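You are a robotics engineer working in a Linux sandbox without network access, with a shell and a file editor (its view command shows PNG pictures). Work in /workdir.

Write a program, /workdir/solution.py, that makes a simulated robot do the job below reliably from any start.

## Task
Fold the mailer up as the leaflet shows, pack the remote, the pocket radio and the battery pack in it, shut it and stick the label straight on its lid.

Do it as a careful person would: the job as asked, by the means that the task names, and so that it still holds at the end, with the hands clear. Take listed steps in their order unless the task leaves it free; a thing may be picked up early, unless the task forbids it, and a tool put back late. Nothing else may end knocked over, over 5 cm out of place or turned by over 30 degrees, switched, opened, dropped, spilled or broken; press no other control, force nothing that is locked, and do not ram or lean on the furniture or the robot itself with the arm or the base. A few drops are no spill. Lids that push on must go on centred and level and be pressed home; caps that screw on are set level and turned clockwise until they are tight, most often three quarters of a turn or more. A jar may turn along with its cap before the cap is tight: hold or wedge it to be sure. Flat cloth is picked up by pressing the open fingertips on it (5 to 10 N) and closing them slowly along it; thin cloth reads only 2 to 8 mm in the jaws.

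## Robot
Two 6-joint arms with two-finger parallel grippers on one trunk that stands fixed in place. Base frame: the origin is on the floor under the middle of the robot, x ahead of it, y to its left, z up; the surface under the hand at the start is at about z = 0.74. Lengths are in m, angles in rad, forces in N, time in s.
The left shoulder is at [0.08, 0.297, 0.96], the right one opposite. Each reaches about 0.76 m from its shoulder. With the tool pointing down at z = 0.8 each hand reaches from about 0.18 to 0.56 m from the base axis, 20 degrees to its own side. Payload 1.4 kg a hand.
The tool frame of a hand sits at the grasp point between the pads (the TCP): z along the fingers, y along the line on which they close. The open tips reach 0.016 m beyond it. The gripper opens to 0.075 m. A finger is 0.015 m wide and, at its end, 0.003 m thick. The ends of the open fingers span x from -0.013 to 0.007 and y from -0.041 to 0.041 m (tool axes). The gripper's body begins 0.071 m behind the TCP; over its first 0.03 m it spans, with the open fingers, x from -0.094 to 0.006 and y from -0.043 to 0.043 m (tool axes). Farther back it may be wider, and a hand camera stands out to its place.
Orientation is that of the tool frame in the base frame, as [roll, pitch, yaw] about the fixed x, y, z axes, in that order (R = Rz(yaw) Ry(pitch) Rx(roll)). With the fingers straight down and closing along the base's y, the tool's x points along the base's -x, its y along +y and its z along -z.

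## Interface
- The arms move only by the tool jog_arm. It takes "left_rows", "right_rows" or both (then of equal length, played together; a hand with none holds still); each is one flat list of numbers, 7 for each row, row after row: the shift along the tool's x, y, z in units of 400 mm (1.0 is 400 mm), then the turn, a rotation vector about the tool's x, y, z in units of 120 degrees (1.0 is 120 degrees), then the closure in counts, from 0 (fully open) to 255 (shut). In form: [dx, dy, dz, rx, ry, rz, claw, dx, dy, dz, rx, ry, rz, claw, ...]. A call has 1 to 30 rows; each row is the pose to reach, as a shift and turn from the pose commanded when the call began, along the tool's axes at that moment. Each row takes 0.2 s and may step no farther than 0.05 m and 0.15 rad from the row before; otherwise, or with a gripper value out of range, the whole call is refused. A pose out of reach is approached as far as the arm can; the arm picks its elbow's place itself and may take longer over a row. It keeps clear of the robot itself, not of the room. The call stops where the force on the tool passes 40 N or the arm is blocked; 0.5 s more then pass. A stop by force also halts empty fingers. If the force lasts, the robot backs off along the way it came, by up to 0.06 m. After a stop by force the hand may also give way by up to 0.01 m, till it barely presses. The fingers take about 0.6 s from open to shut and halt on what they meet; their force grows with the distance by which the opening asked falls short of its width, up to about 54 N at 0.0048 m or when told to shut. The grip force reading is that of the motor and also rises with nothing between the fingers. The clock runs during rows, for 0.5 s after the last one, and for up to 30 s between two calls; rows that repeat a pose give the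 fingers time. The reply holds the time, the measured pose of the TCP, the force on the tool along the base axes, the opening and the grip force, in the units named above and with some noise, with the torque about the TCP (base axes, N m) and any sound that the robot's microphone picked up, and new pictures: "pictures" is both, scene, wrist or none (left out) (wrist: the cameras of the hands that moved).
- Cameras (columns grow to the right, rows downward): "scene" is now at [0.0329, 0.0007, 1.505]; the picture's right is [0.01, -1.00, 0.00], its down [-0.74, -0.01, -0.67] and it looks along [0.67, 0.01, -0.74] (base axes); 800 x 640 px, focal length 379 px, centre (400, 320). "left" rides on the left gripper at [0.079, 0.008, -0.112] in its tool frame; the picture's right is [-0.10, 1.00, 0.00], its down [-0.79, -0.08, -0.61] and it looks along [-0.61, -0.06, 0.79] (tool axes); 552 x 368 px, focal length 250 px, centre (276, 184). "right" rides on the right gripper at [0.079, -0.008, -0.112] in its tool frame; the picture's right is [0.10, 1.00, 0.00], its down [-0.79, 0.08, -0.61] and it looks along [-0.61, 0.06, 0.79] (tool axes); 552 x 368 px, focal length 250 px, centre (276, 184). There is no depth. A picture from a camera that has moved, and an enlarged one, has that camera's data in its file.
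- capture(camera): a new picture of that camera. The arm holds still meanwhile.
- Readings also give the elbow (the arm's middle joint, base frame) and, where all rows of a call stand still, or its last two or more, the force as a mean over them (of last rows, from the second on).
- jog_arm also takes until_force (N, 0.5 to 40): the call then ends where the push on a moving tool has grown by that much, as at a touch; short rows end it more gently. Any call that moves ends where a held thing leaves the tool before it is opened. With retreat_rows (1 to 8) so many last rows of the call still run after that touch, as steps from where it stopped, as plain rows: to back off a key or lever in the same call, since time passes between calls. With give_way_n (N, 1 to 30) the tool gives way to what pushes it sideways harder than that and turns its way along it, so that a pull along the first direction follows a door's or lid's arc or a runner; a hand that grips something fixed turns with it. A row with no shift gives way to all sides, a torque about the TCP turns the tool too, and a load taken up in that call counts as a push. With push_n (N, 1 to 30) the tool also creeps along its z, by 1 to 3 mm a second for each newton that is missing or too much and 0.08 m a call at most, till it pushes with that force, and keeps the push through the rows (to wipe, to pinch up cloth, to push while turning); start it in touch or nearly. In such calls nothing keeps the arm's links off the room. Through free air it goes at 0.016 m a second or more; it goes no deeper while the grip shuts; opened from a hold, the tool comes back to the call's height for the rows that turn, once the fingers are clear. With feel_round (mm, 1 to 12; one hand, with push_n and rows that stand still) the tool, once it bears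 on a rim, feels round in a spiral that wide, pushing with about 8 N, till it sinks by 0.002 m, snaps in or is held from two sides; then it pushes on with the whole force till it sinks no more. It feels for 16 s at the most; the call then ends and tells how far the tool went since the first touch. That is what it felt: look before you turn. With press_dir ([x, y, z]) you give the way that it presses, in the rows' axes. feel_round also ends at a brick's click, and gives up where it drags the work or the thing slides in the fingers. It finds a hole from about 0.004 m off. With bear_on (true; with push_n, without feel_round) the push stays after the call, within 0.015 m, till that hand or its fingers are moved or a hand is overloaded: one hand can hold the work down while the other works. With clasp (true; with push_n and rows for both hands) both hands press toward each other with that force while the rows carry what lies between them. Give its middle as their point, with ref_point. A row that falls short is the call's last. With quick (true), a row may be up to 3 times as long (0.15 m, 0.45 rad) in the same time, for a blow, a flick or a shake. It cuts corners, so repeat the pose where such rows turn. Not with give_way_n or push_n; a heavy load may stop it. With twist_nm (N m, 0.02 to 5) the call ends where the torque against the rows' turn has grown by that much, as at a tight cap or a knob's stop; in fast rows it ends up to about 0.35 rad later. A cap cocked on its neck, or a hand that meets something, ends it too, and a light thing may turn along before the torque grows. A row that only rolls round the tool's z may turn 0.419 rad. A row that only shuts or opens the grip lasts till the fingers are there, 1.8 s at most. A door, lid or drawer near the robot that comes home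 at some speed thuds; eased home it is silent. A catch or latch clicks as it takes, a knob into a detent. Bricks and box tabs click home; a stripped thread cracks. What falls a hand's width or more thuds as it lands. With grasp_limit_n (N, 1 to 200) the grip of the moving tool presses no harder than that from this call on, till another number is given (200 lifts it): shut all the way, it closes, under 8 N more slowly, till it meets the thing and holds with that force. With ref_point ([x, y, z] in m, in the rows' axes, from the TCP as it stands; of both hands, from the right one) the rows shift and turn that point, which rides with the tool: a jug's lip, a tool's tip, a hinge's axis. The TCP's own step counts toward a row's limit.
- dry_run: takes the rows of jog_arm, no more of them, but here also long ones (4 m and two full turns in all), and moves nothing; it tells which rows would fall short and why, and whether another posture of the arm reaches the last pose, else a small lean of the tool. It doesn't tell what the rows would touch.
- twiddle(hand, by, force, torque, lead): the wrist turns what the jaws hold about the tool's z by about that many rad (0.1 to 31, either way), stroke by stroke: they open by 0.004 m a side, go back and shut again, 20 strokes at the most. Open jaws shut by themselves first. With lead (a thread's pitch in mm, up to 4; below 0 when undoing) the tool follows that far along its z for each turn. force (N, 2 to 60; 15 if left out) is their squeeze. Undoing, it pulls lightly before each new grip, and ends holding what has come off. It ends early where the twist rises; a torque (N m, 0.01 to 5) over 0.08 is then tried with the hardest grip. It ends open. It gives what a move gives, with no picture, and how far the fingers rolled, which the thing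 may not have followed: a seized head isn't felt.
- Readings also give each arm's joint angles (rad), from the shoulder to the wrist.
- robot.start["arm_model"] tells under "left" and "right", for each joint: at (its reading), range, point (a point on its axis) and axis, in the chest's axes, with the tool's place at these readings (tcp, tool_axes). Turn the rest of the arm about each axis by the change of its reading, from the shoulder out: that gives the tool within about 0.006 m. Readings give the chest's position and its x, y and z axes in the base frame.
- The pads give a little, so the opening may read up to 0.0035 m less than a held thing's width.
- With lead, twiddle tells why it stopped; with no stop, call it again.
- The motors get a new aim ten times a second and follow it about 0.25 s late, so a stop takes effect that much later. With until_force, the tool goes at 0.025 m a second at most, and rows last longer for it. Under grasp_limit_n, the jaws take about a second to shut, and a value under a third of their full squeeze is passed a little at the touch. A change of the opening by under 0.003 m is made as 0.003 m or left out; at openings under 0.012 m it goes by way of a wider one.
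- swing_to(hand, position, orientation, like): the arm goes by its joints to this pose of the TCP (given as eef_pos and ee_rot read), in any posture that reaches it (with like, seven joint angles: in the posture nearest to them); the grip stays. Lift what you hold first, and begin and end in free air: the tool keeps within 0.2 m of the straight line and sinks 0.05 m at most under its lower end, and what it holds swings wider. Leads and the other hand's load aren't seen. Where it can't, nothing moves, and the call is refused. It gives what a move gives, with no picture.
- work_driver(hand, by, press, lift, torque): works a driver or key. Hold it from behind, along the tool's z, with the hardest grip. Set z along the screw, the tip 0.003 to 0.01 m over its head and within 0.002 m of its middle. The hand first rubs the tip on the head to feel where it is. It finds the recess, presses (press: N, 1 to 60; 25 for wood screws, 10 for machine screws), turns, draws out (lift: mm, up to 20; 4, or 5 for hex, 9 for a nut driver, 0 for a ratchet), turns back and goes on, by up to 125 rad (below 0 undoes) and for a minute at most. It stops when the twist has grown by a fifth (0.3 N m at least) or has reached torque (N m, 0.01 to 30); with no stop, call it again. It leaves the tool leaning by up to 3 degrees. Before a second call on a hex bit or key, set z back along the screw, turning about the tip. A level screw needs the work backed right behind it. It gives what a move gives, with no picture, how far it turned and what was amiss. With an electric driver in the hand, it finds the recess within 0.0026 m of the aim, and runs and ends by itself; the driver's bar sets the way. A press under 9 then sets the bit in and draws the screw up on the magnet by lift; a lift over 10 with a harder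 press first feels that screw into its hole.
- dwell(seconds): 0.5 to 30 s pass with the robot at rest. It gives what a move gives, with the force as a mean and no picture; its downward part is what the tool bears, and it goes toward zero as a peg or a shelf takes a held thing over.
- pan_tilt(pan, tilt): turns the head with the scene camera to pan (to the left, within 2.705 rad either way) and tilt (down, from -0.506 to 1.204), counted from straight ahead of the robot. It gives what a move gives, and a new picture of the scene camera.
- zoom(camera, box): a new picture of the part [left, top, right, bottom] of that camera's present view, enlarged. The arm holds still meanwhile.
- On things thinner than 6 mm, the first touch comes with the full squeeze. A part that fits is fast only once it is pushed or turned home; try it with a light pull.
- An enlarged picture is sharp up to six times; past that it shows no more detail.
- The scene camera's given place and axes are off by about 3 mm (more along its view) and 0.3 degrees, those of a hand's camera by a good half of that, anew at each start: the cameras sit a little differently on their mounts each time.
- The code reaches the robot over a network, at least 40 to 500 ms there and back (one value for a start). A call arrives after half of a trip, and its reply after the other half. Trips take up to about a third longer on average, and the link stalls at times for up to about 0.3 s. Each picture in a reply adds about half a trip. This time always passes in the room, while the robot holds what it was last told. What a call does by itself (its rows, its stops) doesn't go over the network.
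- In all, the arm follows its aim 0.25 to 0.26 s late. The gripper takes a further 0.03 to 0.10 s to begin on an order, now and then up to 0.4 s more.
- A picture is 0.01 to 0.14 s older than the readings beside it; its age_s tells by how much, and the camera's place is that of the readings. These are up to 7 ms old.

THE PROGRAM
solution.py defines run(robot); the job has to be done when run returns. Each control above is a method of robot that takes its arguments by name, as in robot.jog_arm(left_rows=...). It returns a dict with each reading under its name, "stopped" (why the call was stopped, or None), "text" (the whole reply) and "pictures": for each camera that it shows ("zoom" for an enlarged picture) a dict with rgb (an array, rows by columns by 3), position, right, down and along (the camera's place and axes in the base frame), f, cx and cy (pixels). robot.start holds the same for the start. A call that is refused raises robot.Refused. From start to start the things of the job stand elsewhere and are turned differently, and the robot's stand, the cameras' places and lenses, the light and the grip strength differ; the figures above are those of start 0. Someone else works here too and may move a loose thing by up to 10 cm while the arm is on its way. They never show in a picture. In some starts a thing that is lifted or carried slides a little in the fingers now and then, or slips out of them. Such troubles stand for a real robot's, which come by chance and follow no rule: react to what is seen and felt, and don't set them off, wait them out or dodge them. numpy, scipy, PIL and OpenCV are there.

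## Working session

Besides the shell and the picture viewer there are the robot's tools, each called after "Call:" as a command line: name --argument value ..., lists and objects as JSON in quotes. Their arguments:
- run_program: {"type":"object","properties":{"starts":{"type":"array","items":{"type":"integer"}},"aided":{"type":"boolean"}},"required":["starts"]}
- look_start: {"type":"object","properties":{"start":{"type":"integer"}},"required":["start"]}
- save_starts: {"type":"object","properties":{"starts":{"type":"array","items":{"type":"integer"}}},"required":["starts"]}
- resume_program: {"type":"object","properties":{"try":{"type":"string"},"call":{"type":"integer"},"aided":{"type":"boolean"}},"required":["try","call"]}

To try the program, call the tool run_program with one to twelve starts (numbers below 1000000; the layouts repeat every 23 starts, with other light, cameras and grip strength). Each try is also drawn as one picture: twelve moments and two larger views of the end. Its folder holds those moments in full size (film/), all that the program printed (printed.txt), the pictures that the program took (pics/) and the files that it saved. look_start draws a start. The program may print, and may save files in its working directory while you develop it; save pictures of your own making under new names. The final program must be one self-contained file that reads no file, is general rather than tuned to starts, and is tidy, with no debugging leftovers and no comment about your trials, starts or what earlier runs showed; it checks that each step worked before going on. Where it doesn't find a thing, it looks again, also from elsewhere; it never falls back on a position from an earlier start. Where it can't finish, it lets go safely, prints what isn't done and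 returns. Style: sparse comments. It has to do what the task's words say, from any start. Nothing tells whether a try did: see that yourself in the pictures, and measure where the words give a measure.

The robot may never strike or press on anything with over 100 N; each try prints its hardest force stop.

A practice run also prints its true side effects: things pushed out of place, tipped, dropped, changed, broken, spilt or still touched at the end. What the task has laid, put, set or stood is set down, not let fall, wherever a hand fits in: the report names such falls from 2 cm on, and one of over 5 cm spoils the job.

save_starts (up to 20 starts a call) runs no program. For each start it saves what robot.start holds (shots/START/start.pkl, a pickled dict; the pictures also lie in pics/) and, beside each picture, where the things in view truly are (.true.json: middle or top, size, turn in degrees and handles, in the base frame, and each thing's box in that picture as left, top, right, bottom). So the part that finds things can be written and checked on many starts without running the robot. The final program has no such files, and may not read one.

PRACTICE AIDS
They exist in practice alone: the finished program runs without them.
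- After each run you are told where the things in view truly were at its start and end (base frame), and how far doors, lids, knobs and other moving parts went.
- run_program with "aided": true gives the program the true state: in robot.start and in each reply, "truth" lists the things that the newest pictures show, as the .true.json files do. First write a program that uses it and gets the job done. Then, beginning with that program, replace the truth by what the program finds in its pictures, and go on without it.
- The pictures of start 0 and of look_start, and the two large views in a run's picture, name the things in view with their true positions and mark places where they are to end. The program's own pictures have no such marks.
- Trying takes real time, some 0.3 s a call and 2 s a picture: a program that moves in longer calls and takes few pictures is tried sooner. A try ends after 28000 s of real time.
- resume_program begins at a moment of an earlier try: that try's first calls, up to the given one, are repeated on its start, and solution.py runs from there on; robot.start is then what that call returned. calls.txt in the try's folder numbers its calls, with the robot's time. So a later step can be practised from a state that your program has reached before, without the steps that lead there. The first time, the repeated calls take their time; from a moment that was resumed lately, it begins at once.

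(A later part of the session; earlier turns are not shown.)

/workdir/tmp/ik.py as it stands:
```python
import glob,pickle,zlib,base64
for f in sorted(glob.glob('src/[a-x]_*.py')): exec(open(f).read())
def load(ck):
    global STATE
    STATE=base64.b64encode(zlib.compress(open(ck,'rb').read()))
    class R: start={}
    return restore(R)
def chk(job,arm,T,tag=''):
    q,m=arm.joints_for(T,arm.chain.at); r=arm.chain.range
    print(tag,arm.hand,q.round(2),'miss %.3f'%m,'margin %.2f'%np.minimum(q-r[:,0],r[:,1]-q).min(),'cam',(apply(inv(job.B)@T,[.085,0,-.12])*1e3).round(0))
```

View /workdir/start0/pics/000_scene.png

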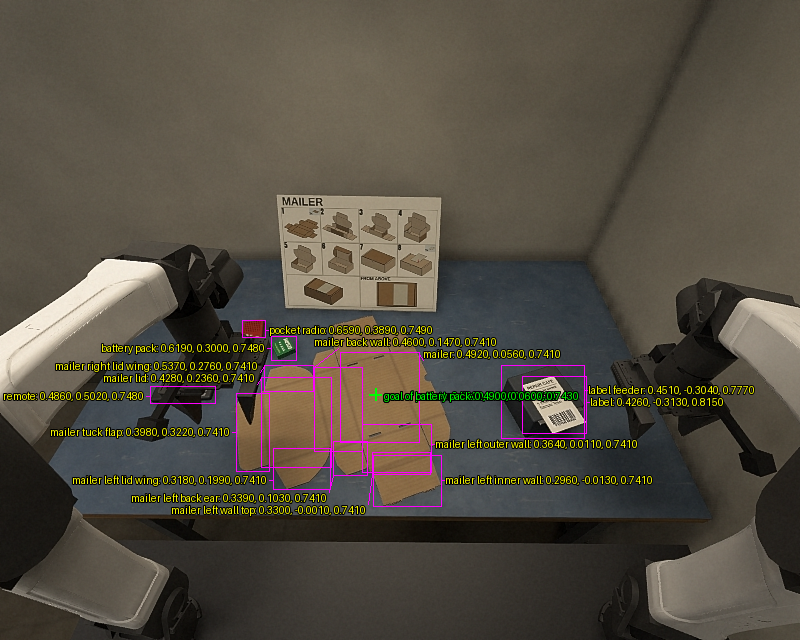

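```bash
cd /workdir && ls -la --time-style=full-iso runs | head -50; nproc; free -g; ls runs/006_start5 runs/027_start5; cat tmp/t13.py
```

```text
total 116
drwxr-xr-x 29 agent agent 4096 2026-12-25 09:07:20.431755182 +0000 .
drwxr-xr-x  8 agent agent 4096 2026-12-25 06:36:07.655989726 +0000 ..
drwxr-xr-x  4 agent agent 4096 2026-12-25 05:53:28.531264568 +0000 002_start0
drwxr-xr-x  4 agent agent 4096 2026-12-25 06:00:25.183282142 +0000 003_start0
drwxr-xr-x  4 agent agent 4096 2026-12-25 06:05:50.311295855 +0000 004_start0
drwxr-xr-x  4 agent agent 4096 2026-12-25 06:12:59.671313965 +0000 005_start5
drwxr-xr-x  4 agent agent 4096 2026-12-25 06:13:17.927314735 +0000 005_start7
drwxr-xr-x  4 agent agent 4096 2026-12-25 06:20:15.303332339 +0000 006_start5
drwxr-xr-x  4 agent agent 4096 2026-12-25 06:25:47.451346348 +0000 007_start5
drwxr-xr-x  4 agent agent 4096 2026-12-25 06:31:45.255361440 +0000 008_start5
drwxr-xr-x  4 agent agent 4096 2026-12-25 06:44:10.363392867 +0000 009_start5
drwxr-xr-x  4 agent agent 4096 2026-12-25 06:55:15.847420936 +0000 010_start5
drwxr-xr-x  4 agent agent 4096 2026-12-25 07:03:28.819441729 +0000 011_start5
drwxr-xr-x  4 agent agent 4096 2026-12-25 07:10:35.367459720 +0000 012_start5
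drwxr-xr-x  4 agent agent 4096 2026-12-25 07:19:16.055481682 +0000 013_start5
drwxr-xr-x  4 agent agent 4096 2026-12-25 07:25:44.899498083 +0000 014_start5
drwxr-xr-x  4 agent agent 4096 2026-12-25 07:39:42.007533390 +0000 015_start5
drwxr-xr-x  4 agent agent 4096 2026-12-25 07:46:20.619550203 +0000 016_start5
drwxr-xr-x  4 agent agent 4096 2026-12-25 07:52:59.919567045 +0000 017_start5
drwxr-xr-x  4 agent agent 4096 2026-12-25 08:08:03.939605175 +0000 018_start5
drwxr-xr-x  4 agent agent 4096 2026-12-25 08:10:10.391610509 +0000 019_start5
drwxr-xr-x  3 agent agent 4096 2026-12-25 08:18:58.183632770 +0000 020_start5
drwxr-xr-x  4 agent agent 4096 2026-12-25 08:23:18.091643732 +0000 021_start5
drwxr-xr-x  4 agent agent 4096 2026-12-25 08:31:30.191664488 +0000 022_start5
drwxr-xr-x  4 agent agent 4096 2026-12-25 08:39:24.799684507 +0000 023_start5
drwxr-xr-x  4 agent agent 4096 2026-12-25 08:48:03.871706400 +0000 024_start5
drwxr-xr-x  4 agent agent 4096 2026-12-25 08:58:50.543733676 +0000 025_start5
drwxr-xr-x  4 agent agent 4096 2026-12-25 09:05:13.679749836 +0000 026_start5
drwxr-xr-x  3 agent agent 4096 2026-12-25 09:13:06.699769787 +0000 027_start5
2
               total        used        free      shared  buff/cache   available
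Mem:               3           0           3           0           0           3
Swap:              0           0           0
runs/006_start5:
calls.txt
ck_ready.pkl
ck_up.pkl
film
film.png
pics
printed.txt
sheet.png
snap0.pkl
snap1.pkl
snap2.pkl
snap3.pkl
solution.py

runs/027_start5:
calls.txt
film
film.png
log.pkl
printed.txt
solution.py
exec(open('tmp/ik.py').read())
import json
ims=[]
for s in range(12):
    th={}
    for f in glob.glob(f'shots/{s}/**/*.true.json',recursive=True):
        for t in json.load(open(f))['things']: th[t['name']]=t
    if s==0: print([ (k,v) for k,v in th.items() if 'mailer ' not in k])
    im=np.full((330,480,3),255,np.uint8)
    px=lambda P: np.round(np.c_[240-P[:,1]*400,360-P[:,0]*400]).astype(np.int32)
    def rect(c,size,yaw,col):
        P=np.array([[a*size[0]/2,b*size[1]/2] for a,b in((-1,-1),(1,-1),(1,1),(-1,1))])@rot([0,0,rad(yaw)])[:2,:2].T+c[:2]; cv2.fillPoly(im,[px(P)],col)
    m=th['mailer']; 
    for B,col in ((flat_pose(*m['centre'][:2],rad(m['yaw'])),(200,160,110)),(flat_pose(.385,0,-np.pi/2),None)):
        for p in PANELS.values():
            P=px(apply(B,np.c_[p[3],np.zeros(len(p[3]))]))
            cv2.fillPoly(im,[P],col) if col else cv2.polylines(im,[P],True,(0,0,255))
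    for n,col in (('remote',(40,40,40)),('pocket radio',(220,0,0)),('battery pack',(0,160,0))):
        if n in th: rect(np.array(th[n]['centre']),th[n]['size'],th[n]['yaw'],col)
    l=th['label']; d=rot([0,0,rad(l['yaw']+90)])[:,0]
    rect(np.array(l['centre'])+0.027*d,(0.12,0.118),l['yaw'],(90,90,90)); rect(np.array(l['centre']),l['size'],l['yaw'],(230,230,0))
    cv2.putText(im,f'{s}',(5,20),0,0.7,(0,0,0),2); cv2.rectangle(im,(0,0),(479,329),(0,0,0))
    for y in (.3,-.3): cv2.circle(im,tuple(px(np.array([[.06,y]]))[0]),180,(0,200,200))
    ims.append(im); print(s,np.array(l['centre'][:2])+0.027*d[:2],l['yaw'])
savepic('tmp/v',np.vstack([np.hstack(ims[i:i+3]) for i in range(0,12,3)]))
```

View /workdir/tmp/v.png

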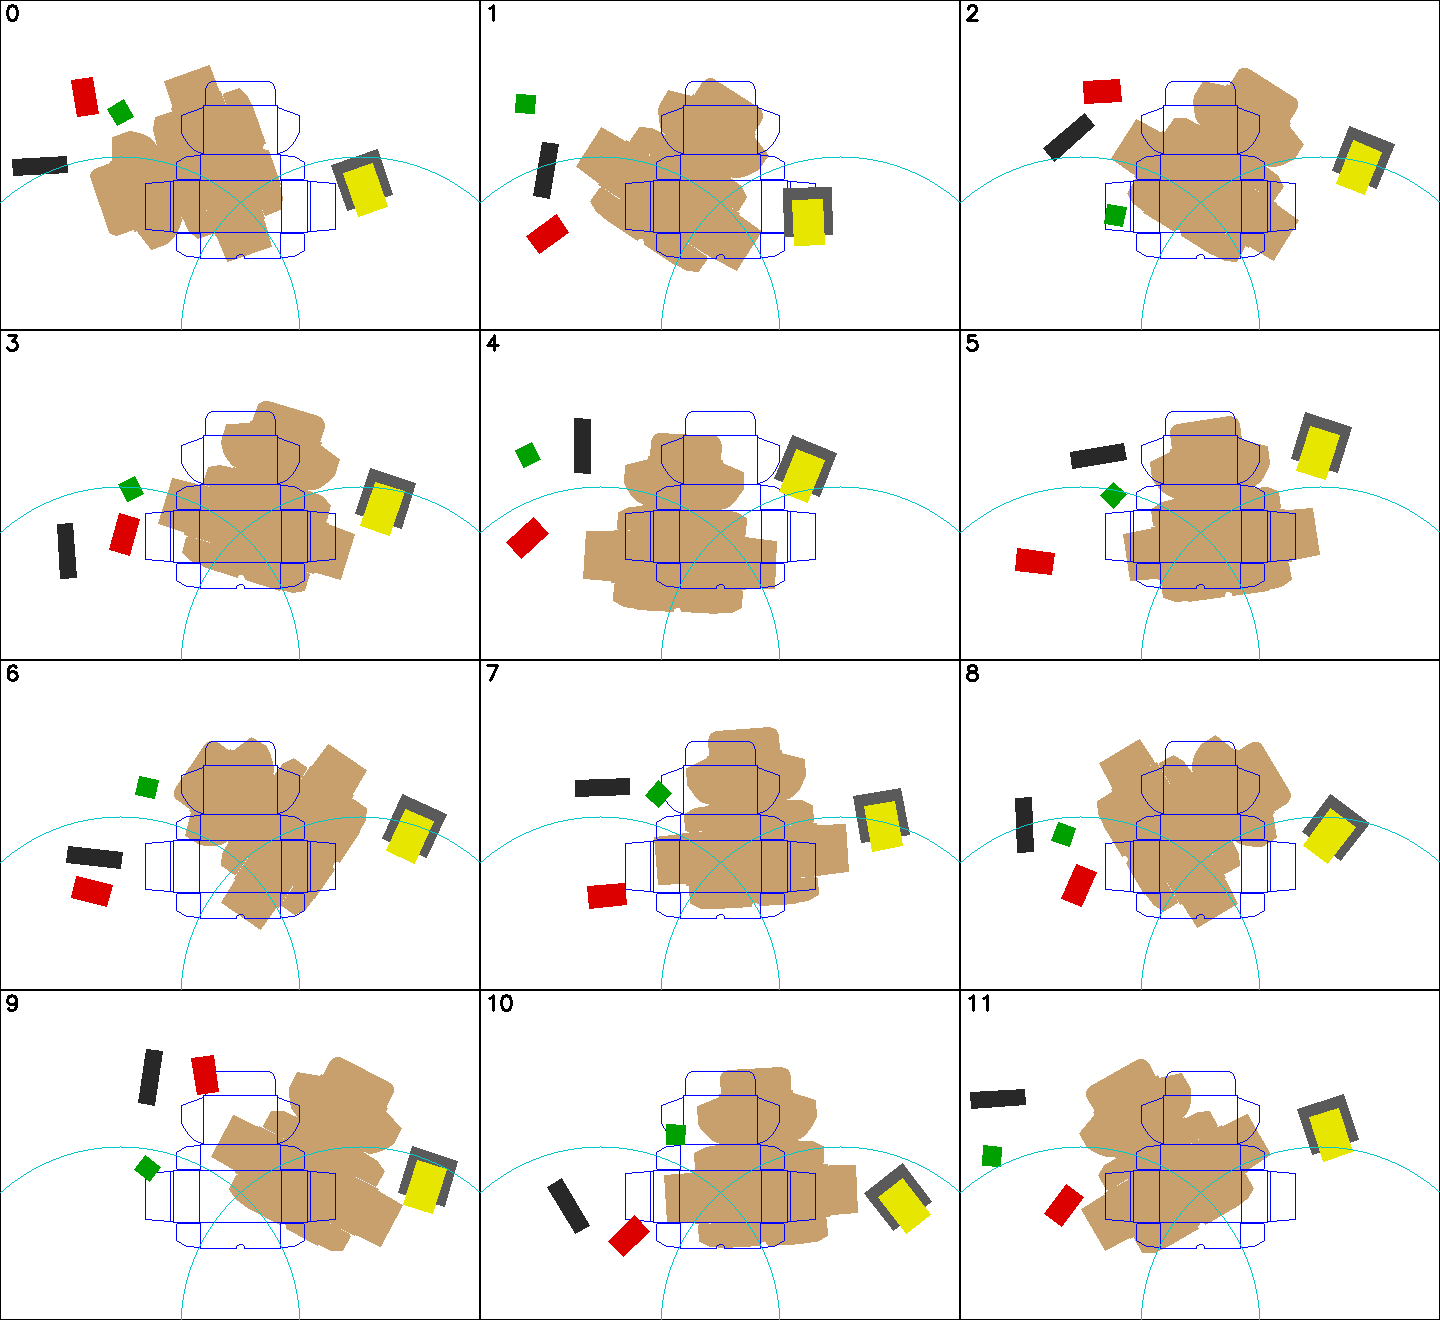

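```bash
cd /workdir && ls -la --time-style=full-iso runs/005_start5 runs/005_start7 runs/004_start0 | head -60; tail -3 runs/005_start5/calls.txt runs/005_start7/calls.txt; cat runs/026_start5/printed.txt | cut -c1-260 | tail -50
```

```text
runs/004_start0:
total 10204
drwxr-xr-x  4 agent agent    4096 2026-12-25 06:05:50.311295855 +0000 .
drwxr-xr-x 29 agent agent    4096 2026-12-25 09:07:20.431755182 +0000 ..
-rw-r--r--  1 agent agent     214 1970-01-01 00:00:00.000000000 +0000 calls.txt
drwxr-xr-x  2 agent agent    4096 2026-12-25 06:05:50.303295855 +0000 film
-rw-r--r--  1 agent agent  865657 1970-01-01 00:00:00.000000000 +0000 film.png
-rw-r--r--  1 agent agent  639307 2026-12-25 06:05:17.963294490 +0000 g0.png
-rw-r--r--  1 agent agent  637428 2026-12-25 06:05:24.611294771 +0000 g1.png
-rw-r--r--  1 agent agent  638465 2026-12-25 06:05:33.791295158 +0000 g2.png
-rw-r--r--  1 agent agent  639245 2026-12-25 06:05:40.099295424 +0000 g3.png
-rw-r--r--  1 agent agent 6765902 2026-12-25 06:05:40.107295424 +0000 log.pkl
drwxr-xr-x  2 agent agent    4096 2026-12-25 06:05:39.818846416 +0000 pics
-rw-r--r--  1 agent agent     472 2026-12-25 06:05:38.255207598 +0000 printed.txt
-rw-r--r--  1 agent agent    4636 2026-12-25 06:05:02.309764308 +0000 solution.py
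-rw-r--r--  1 agent agent  215510 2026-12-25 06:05:05.651293971 +0000 w0.png

runs/005_start5:
total 1128
drwxr-xr-x  4 agent agent    4096 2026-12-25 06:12:59.671313965 +0000 .
drwxr-xr-x 29 agent agent    4096 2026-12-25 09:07:20.431755182 +0000 ..
-rw-r--r--  1 agent agent     363 1970-01-01 00:00:00.000000000 +0000 calls.txt
-rw-r--r--  1 agent agent   13710 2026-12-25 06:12:47.947313470 +0000 ck_ready.pkl
drwxr-xr-x  2 agent agent    4096 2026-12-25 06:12:59.663313964 +0000 film
-rw-r--r--  1 agent agent 1079806 1970-01-01 00:00:00.000000000 +0000 film.png
drwxr-xr-x  2 agent agent    4096 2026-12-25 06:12:40.091138998 +0000 pics
-rw-r--r--  1 agent agent     504 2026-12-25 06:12:47.947313470 +0000 printed.txt
-rw-r--r--  1 agent agent   30546 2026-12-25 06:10:51.546031191 +0000 solution.py

runs/005_start7:
total 1144
drwxr-xr-x  4 agent agent    4096 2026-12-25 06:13:17.927314735 +0000 .
drwxr-xr-x 29 agent agent    4096 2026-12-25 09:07:20.431755182 +0000 ..
-rw-r--r--  1 agent agent     364 1970-01-01 00:00:00.000000000 +0000 calls.txt
-rw-r--r--  1 agent agent   13710 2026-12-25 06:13:05.817264809 +0000 ck_ready.pkl
drwxr-xr-x  2 agent agent    4096 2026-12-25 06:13:17.919314734 +0000 film
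-rw-r--r--  1 agent agent 1095716 1970-01-01 00:00:00.000000000 +0000 film.png
drwxr-xr-x  2 agent agent    4096 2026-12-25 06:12:58.260412604 +0000 pics
-rw-r--r--  1 agent agent     536 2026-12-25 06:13:05.817264809 +0000 printed.txt
-rw-r--r--  1 agent agent   30546 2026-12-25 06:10:50.957064609 +0000 solution.py
128 clamped 0.0022 l [-16.8 -62.6  12.4] aim [-20. -64.  10.] F [-0.9 -1.1  1.2] (0.366, -0.056, -77.0, 0) {'front': 89.3, 'bearR': 72.5, 'fearR': 73.9, 'back': 56.8, 'topL': 1.0, 'bearL': -0.8} 
129 pressed l [-20.  -60.   10.3] aim [-74.3 -81.  -38. ] F [-4.9 -3.1 21.6] (0.366, -0.056, -77.0, 0) {'front': 89.3, 'bearR': 72.5, 'fearR': 73.9, 'back': 56.9, 'topL': 1.0, 'bearL': -0.8} 
131 tilted l [-26.5 -66.9  30.1] aim [-24.  -66.7  32.3] F [ 0.5  0.6 -4. ] (0.362, -0.05, -77.0, 6) {'front': 86.9, 'outerL': 2.0, 'fearR': 73.9, 'back': 56.9, 'topL': 1.7, 'bearL': -0.8, 'bearR': 72.5, 'innerL': 1.4} 
132 under r [210.5  -2.    9.3] aim [210.  -0.  10.] F [ 2.3  2.  -1.3] (0.362, -0.05, -77.0, 6) {'front': 86.8, 'outerL': 2.0, 'fearR': 73.9, 'bearR': 72.5, 'back': 56.9, 'topL': 1.7, 'bearL': -0.8, 'innerL': 1.4} 
133 down l [-23.1 -64.6  10.5] aim [-76.  -83.7 -38. ] F [-3.8 -0.  20.4] (0.366, -0.053, -77.0, 0) {'innerR': 5.1, 'front': 89.4, 'topR': 5.6, 'outerR': 8.2, 'fearR': 73.9, 'outerL': 0.7, 'bearR': 72.5, 'back': 57.1, 'topL': 1.2, 'bearL': -0.8, 'innerL': 1.3}
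CHECKPOINT under call 133 clock 277.5
134 plough 185 r [182.2   3.7  24.6] aim [173.3   1.9  24.4] F [ 7.1  2.4 -3.3] (0.366, -0.053, -76.0, 0) {'innerR': 14.1, 'front': 89.1, 'topR': 19.9, 'outerR': 12.0, 'fearR': 74.0, 'bearR': 72.5, 'outerL': 0.7, 'back': 57.1, 'topL': 1.2, 'bearL': -0.8} 
135 plough 165 r [169.5   6.6  21.1] aim [153.4   1.6  24.7] F [13.1  2.6 -3.7] (0.366, -0.052, -76.0, 0) {'topR': 20.3, 'innerR': 13.3, 'front': 88.3, 'outerR': 16.1, 'fearR': 74.6, 'bearR': 72.5, 'outerL': 0.7, 'back': 57.1, 'topL': 1.2, 'bearL': -0.8} 
136 plough 148 r [155.2  10.1  18.8] aim [136.5   1.3  24.9] F [ 9.1  1.5 -1.6] (0.366, -0.052, -76.0, 0) {'topR': 19.0, 'front': 86.9, 'innerR': 10.6, 'outerR': 23.1, 'fearR': 75.8, 'bearR': 72.5, 'outerL': 0.7, 'back': 57.1, 'topL': 1.2, 'bearL': -0.8} 
137 LOOK 0 plough {'topR': 18.9, 'front': 86.9, 'innerR': 10.6, 'outerR': 23.2, 'fearR': 75.9, 'bearR': 72.5, 'outerL': 0.7, 'back': 57.1, 'topL': 1.2, 'bearL': -0.8}
138 arc 25 r [143.1   9.4  36.4] aim [133.2   4.5  39.9] F [ 3.8 -2.2  0.3] (0.367, -0.052, -76.0, 0) {'topR': 8.3, 'front': 87.7, 'outerR': 43.4, 'innerR': 3.9, 'fearR': 84.0, 'bearR': 72.5, 'outerL': 0.7, 'back': 57.1, 'topL': 1.2, 'bearL': -0.8} 
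139 arc 45 r [128.3   6.   45.8] aim [120.1   1.3  52. ] F [ 0.4 -3.7  0.1] (0.367, -0.052, -76.0, 0) {'topR': 7.0, 'front': 88.0, 'outerR': 63.1, 'innerR': 2.8, 'fearR': 86.9, 'bearR': 72.9, 'outerL': 0.7, 'back': 57.1, 'topL': 1.2, 'bearL': -0.8} 
140 arc 70 r [108.8   2.8  54.3] aim [100.7  -2.3  59.3] F [ 3.6  4.9 -2.7] (0.367, -0.052, -76.0, 0) {'topR': 7.0, 'front': 88.0, 'outerR': 86.5, 'innerR': 2.8, 'fearR': 89.2, 'bearR': 87.5, 'outerL': 0.7, 'back': 57.1, 'topL': 1.2, 'bearL': -0.8} 
141 arc 90 r [103.6   2.6  54.3] aim [85.3 -4.4 57.9] F [ 5.6 -5.5  1.8] (0.367, -0.052, -76.0, 0) {'topR': 7.0, 'front': 88.1, 'outerR': 90.4, 'innerR': 2.8, 'fearR': 90.0, 'bearR': 91.0, 'outerL': 0.7, 'back': 57.1, 'topL': 1.2, 'bearL': -0.8} 
142 LOOK 1 up {'topR': 7.0, 'front': 88.1, 'outerR': 90.4, 'innerR': 2.8, 'fearR': 90.0, 'bearR': 91.0, 'outerL': 0.7, 'back': 57.1, 'topL': 1.2, 'bearL': -0.8}
CHECKPOINT o90 call 142 clock None
143 roll 90 5 r [101.7   0.1  81.8] aim [88.5 -3.8 88.3] F [ 2.5 -0.1 -1.2] (0.367, -0.052, -76.0, 0) {'innerR': 2.8, 'topR': 9.4, 'front': 88.1, 'outerR': 90.4, 'fearR': 90.0, 'bearR': 91.4, 'outerL': 0.7, 'back': 57.2, 'topL': 1.2} 
144 roll 90 10 r [ 86.9  -2.7 111.5] aim [ 83.2  -3.8 111.8] F [ 1.4 -1.3 -2. ] (0.367, -0.052, -76.0, 0) {'innerR': 8.4, 'front': 88.1, 'topR': 14.3, 'outerR': 90.4, 'fearR': 90.0, 'bearR': 92.1, 'outerL': 0.7, 'back': 57.2, 'topL': 1.2} 
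145 roll 90 35 r [ 75.5  -2.5 104.9] aim [ 70.2  -4.1 102.6] F [ 3.1 -0.8  0.9] (0.367, -0.052, -76.0, 0) {'innerR': 14.8, 'front': 88.1, 'topR': 23.8, 'outerR': 90.4, 'fearR': 90.1, 'bearR': 93.7, 'outerL': 0.7, 'back': 57.2, 'topL': 1.2} 
146 LOOK 2 roll 35 {'innerR': 14.8, 'front': 88.1, 'topR': 23.8, 'outerR': 90.4, 'fearR': 90.1, 'bearR': 93.7, 'outerL': 0.7, 'back': 57.2, 'topL': 1.2}
147 roll 90 55 r [73.  -2.7 95. ] aim [73.3 -4.3 87.9] F [ 1.4 -0.1  3.7] (0.367, -0.052, -76.0, 0) {'innerR': 21.2, 'front': 88.1, 'topR': 34.8, 'outerR': 90.4, 'fearR': 90.0, 'bearR': 96.5, 'outerL': 0.7, 'back': 57.6, 'topL': 1.2} 
148 roll 90 75 r [85.  -2.4 84.8] aim [91.4 -4.1 74.5] F [ 1.5 -6.2  4.4] (0.367, -0.052, -76.0, 0) {'innerR': 38.0, 'front': 88.1, 'topR': 33.2, 'outerR': 90.4, 'fearR': 90.0, 'bearR': 97.9, 'outerL': 0.7, 'back': 58.6, 'topL': 1.2} 
149 LOOK 3 roll 75 {'innerR': 38.0, 'front': 88.1, 'topR': 33.2, 'outerR': 90.4, 'fearR': 90.0, 'bearR': 97.9, 'outerL': 0.7, 'back': 58.7, 'topL': 1.2}
150 roll 90 95 r [90.3 -2.  79. ] aim [101.   -4.3  62.4] F [-1.2 -0.2 10.1] (0.367, -0.052, -76.0, 0) {'innerR': 57.9, 'front': 88.1, 'topR': 22.2, 'outerR': 90.4, 'fearR': 90.0, 'bearR': 97.2, 'outerL': 0.7, 'back': 59.0, 'topL': 1.2} 
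151 roll 90 120 r [86.2 -1.7 74.3] aim [105.   -3.6  49.4] F [ 0.1 -1.7 12.1] (0.367, -0.052, -76.0, 0) {'innerR': 70.2, 'front': 88.1, 'topR': 15.4, 'outerR': 90.4, 'fearR': 90.0, 'bearR': 96.8, 'outerL': 0.7, 'back': 59.6, 'topL': 1.2} 
152 LOOK 4 roll 120 {'innerR': 70.3, 'front': 88.1, 'topR': 15.5, 'outerR': 90.4, 'fearR': 90.0, 'bearR': 96.8, 'outerL': 0.7, 'back': 59.7, 'topL': 1.2}
153 roll 90 140 r [82.7 -1.5 71.2] aim [97.  -1.1 43. ] F [-1.  -0.2 13.2] (0.367, -0.052, -76.0, 0) {'innerR': 74.3, 'topR': 15.7, 'front': 88.1, 'outerR': 90.4, 'fearR': 90.0, 'bearR': 97.1, 'outerL': 0.7, 'back': 60.7, 'topL': 1.2} 
CHECKPOINT straddle call 153 clock 297.5
154 squeezed 0.0 r [95.3  0.5 71.1] aim [100.  -0.  22.] F [ 0.4 -2.1 24.8] (0.367, -0.052, -76.0, 0) {'topR': 27.0, 'front': 88.1, 'innerR': 61.1, 'outerR': 89.9, 'fearR': 89.6, 'bearR': 98.2, 'outerL': 0.7, 'back': 61.6, 'topL': 1.2} 
155 LOOK 5 squeezed {'topR': 27.0, 'front': 88.1, 'innerR': 61.1, 'outerR': 89.9, 'fearR': 89.6, 'bearR': 98.3, 'outerL': 0.7, 'back': 61.6, 'topL': 1.2}
156 opened r [95.8  1.1 68.2] aim [100.  -0.  22.] F [ 1.3 -1.  22.8] (0.367, -0.052, -76.0, 0) {'topR': 13.1, 'front': 88.1, 'innerR': 81.8, 'outerR': 89.8, 'fearR': 89.6, 'bearR': 95.9, 'outerL': 0.7, 'back': 61.9, 'topL': 1.2} 
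159 LOOK 6 end {'front': 88.2, 'outerL': 0.7, 'fearR': 85.6, 'back': 62.0, 'topL': 1.2, 'outerR': 50.5, 'bearL': -0.7, 'bearR': 72.8, 'topR': 15.3, 'innerR': 41.7, 'innerL': 1.2}
CHECKPOINT sideR call 159 clock Nonetail: option used in invalid context -- 3
```

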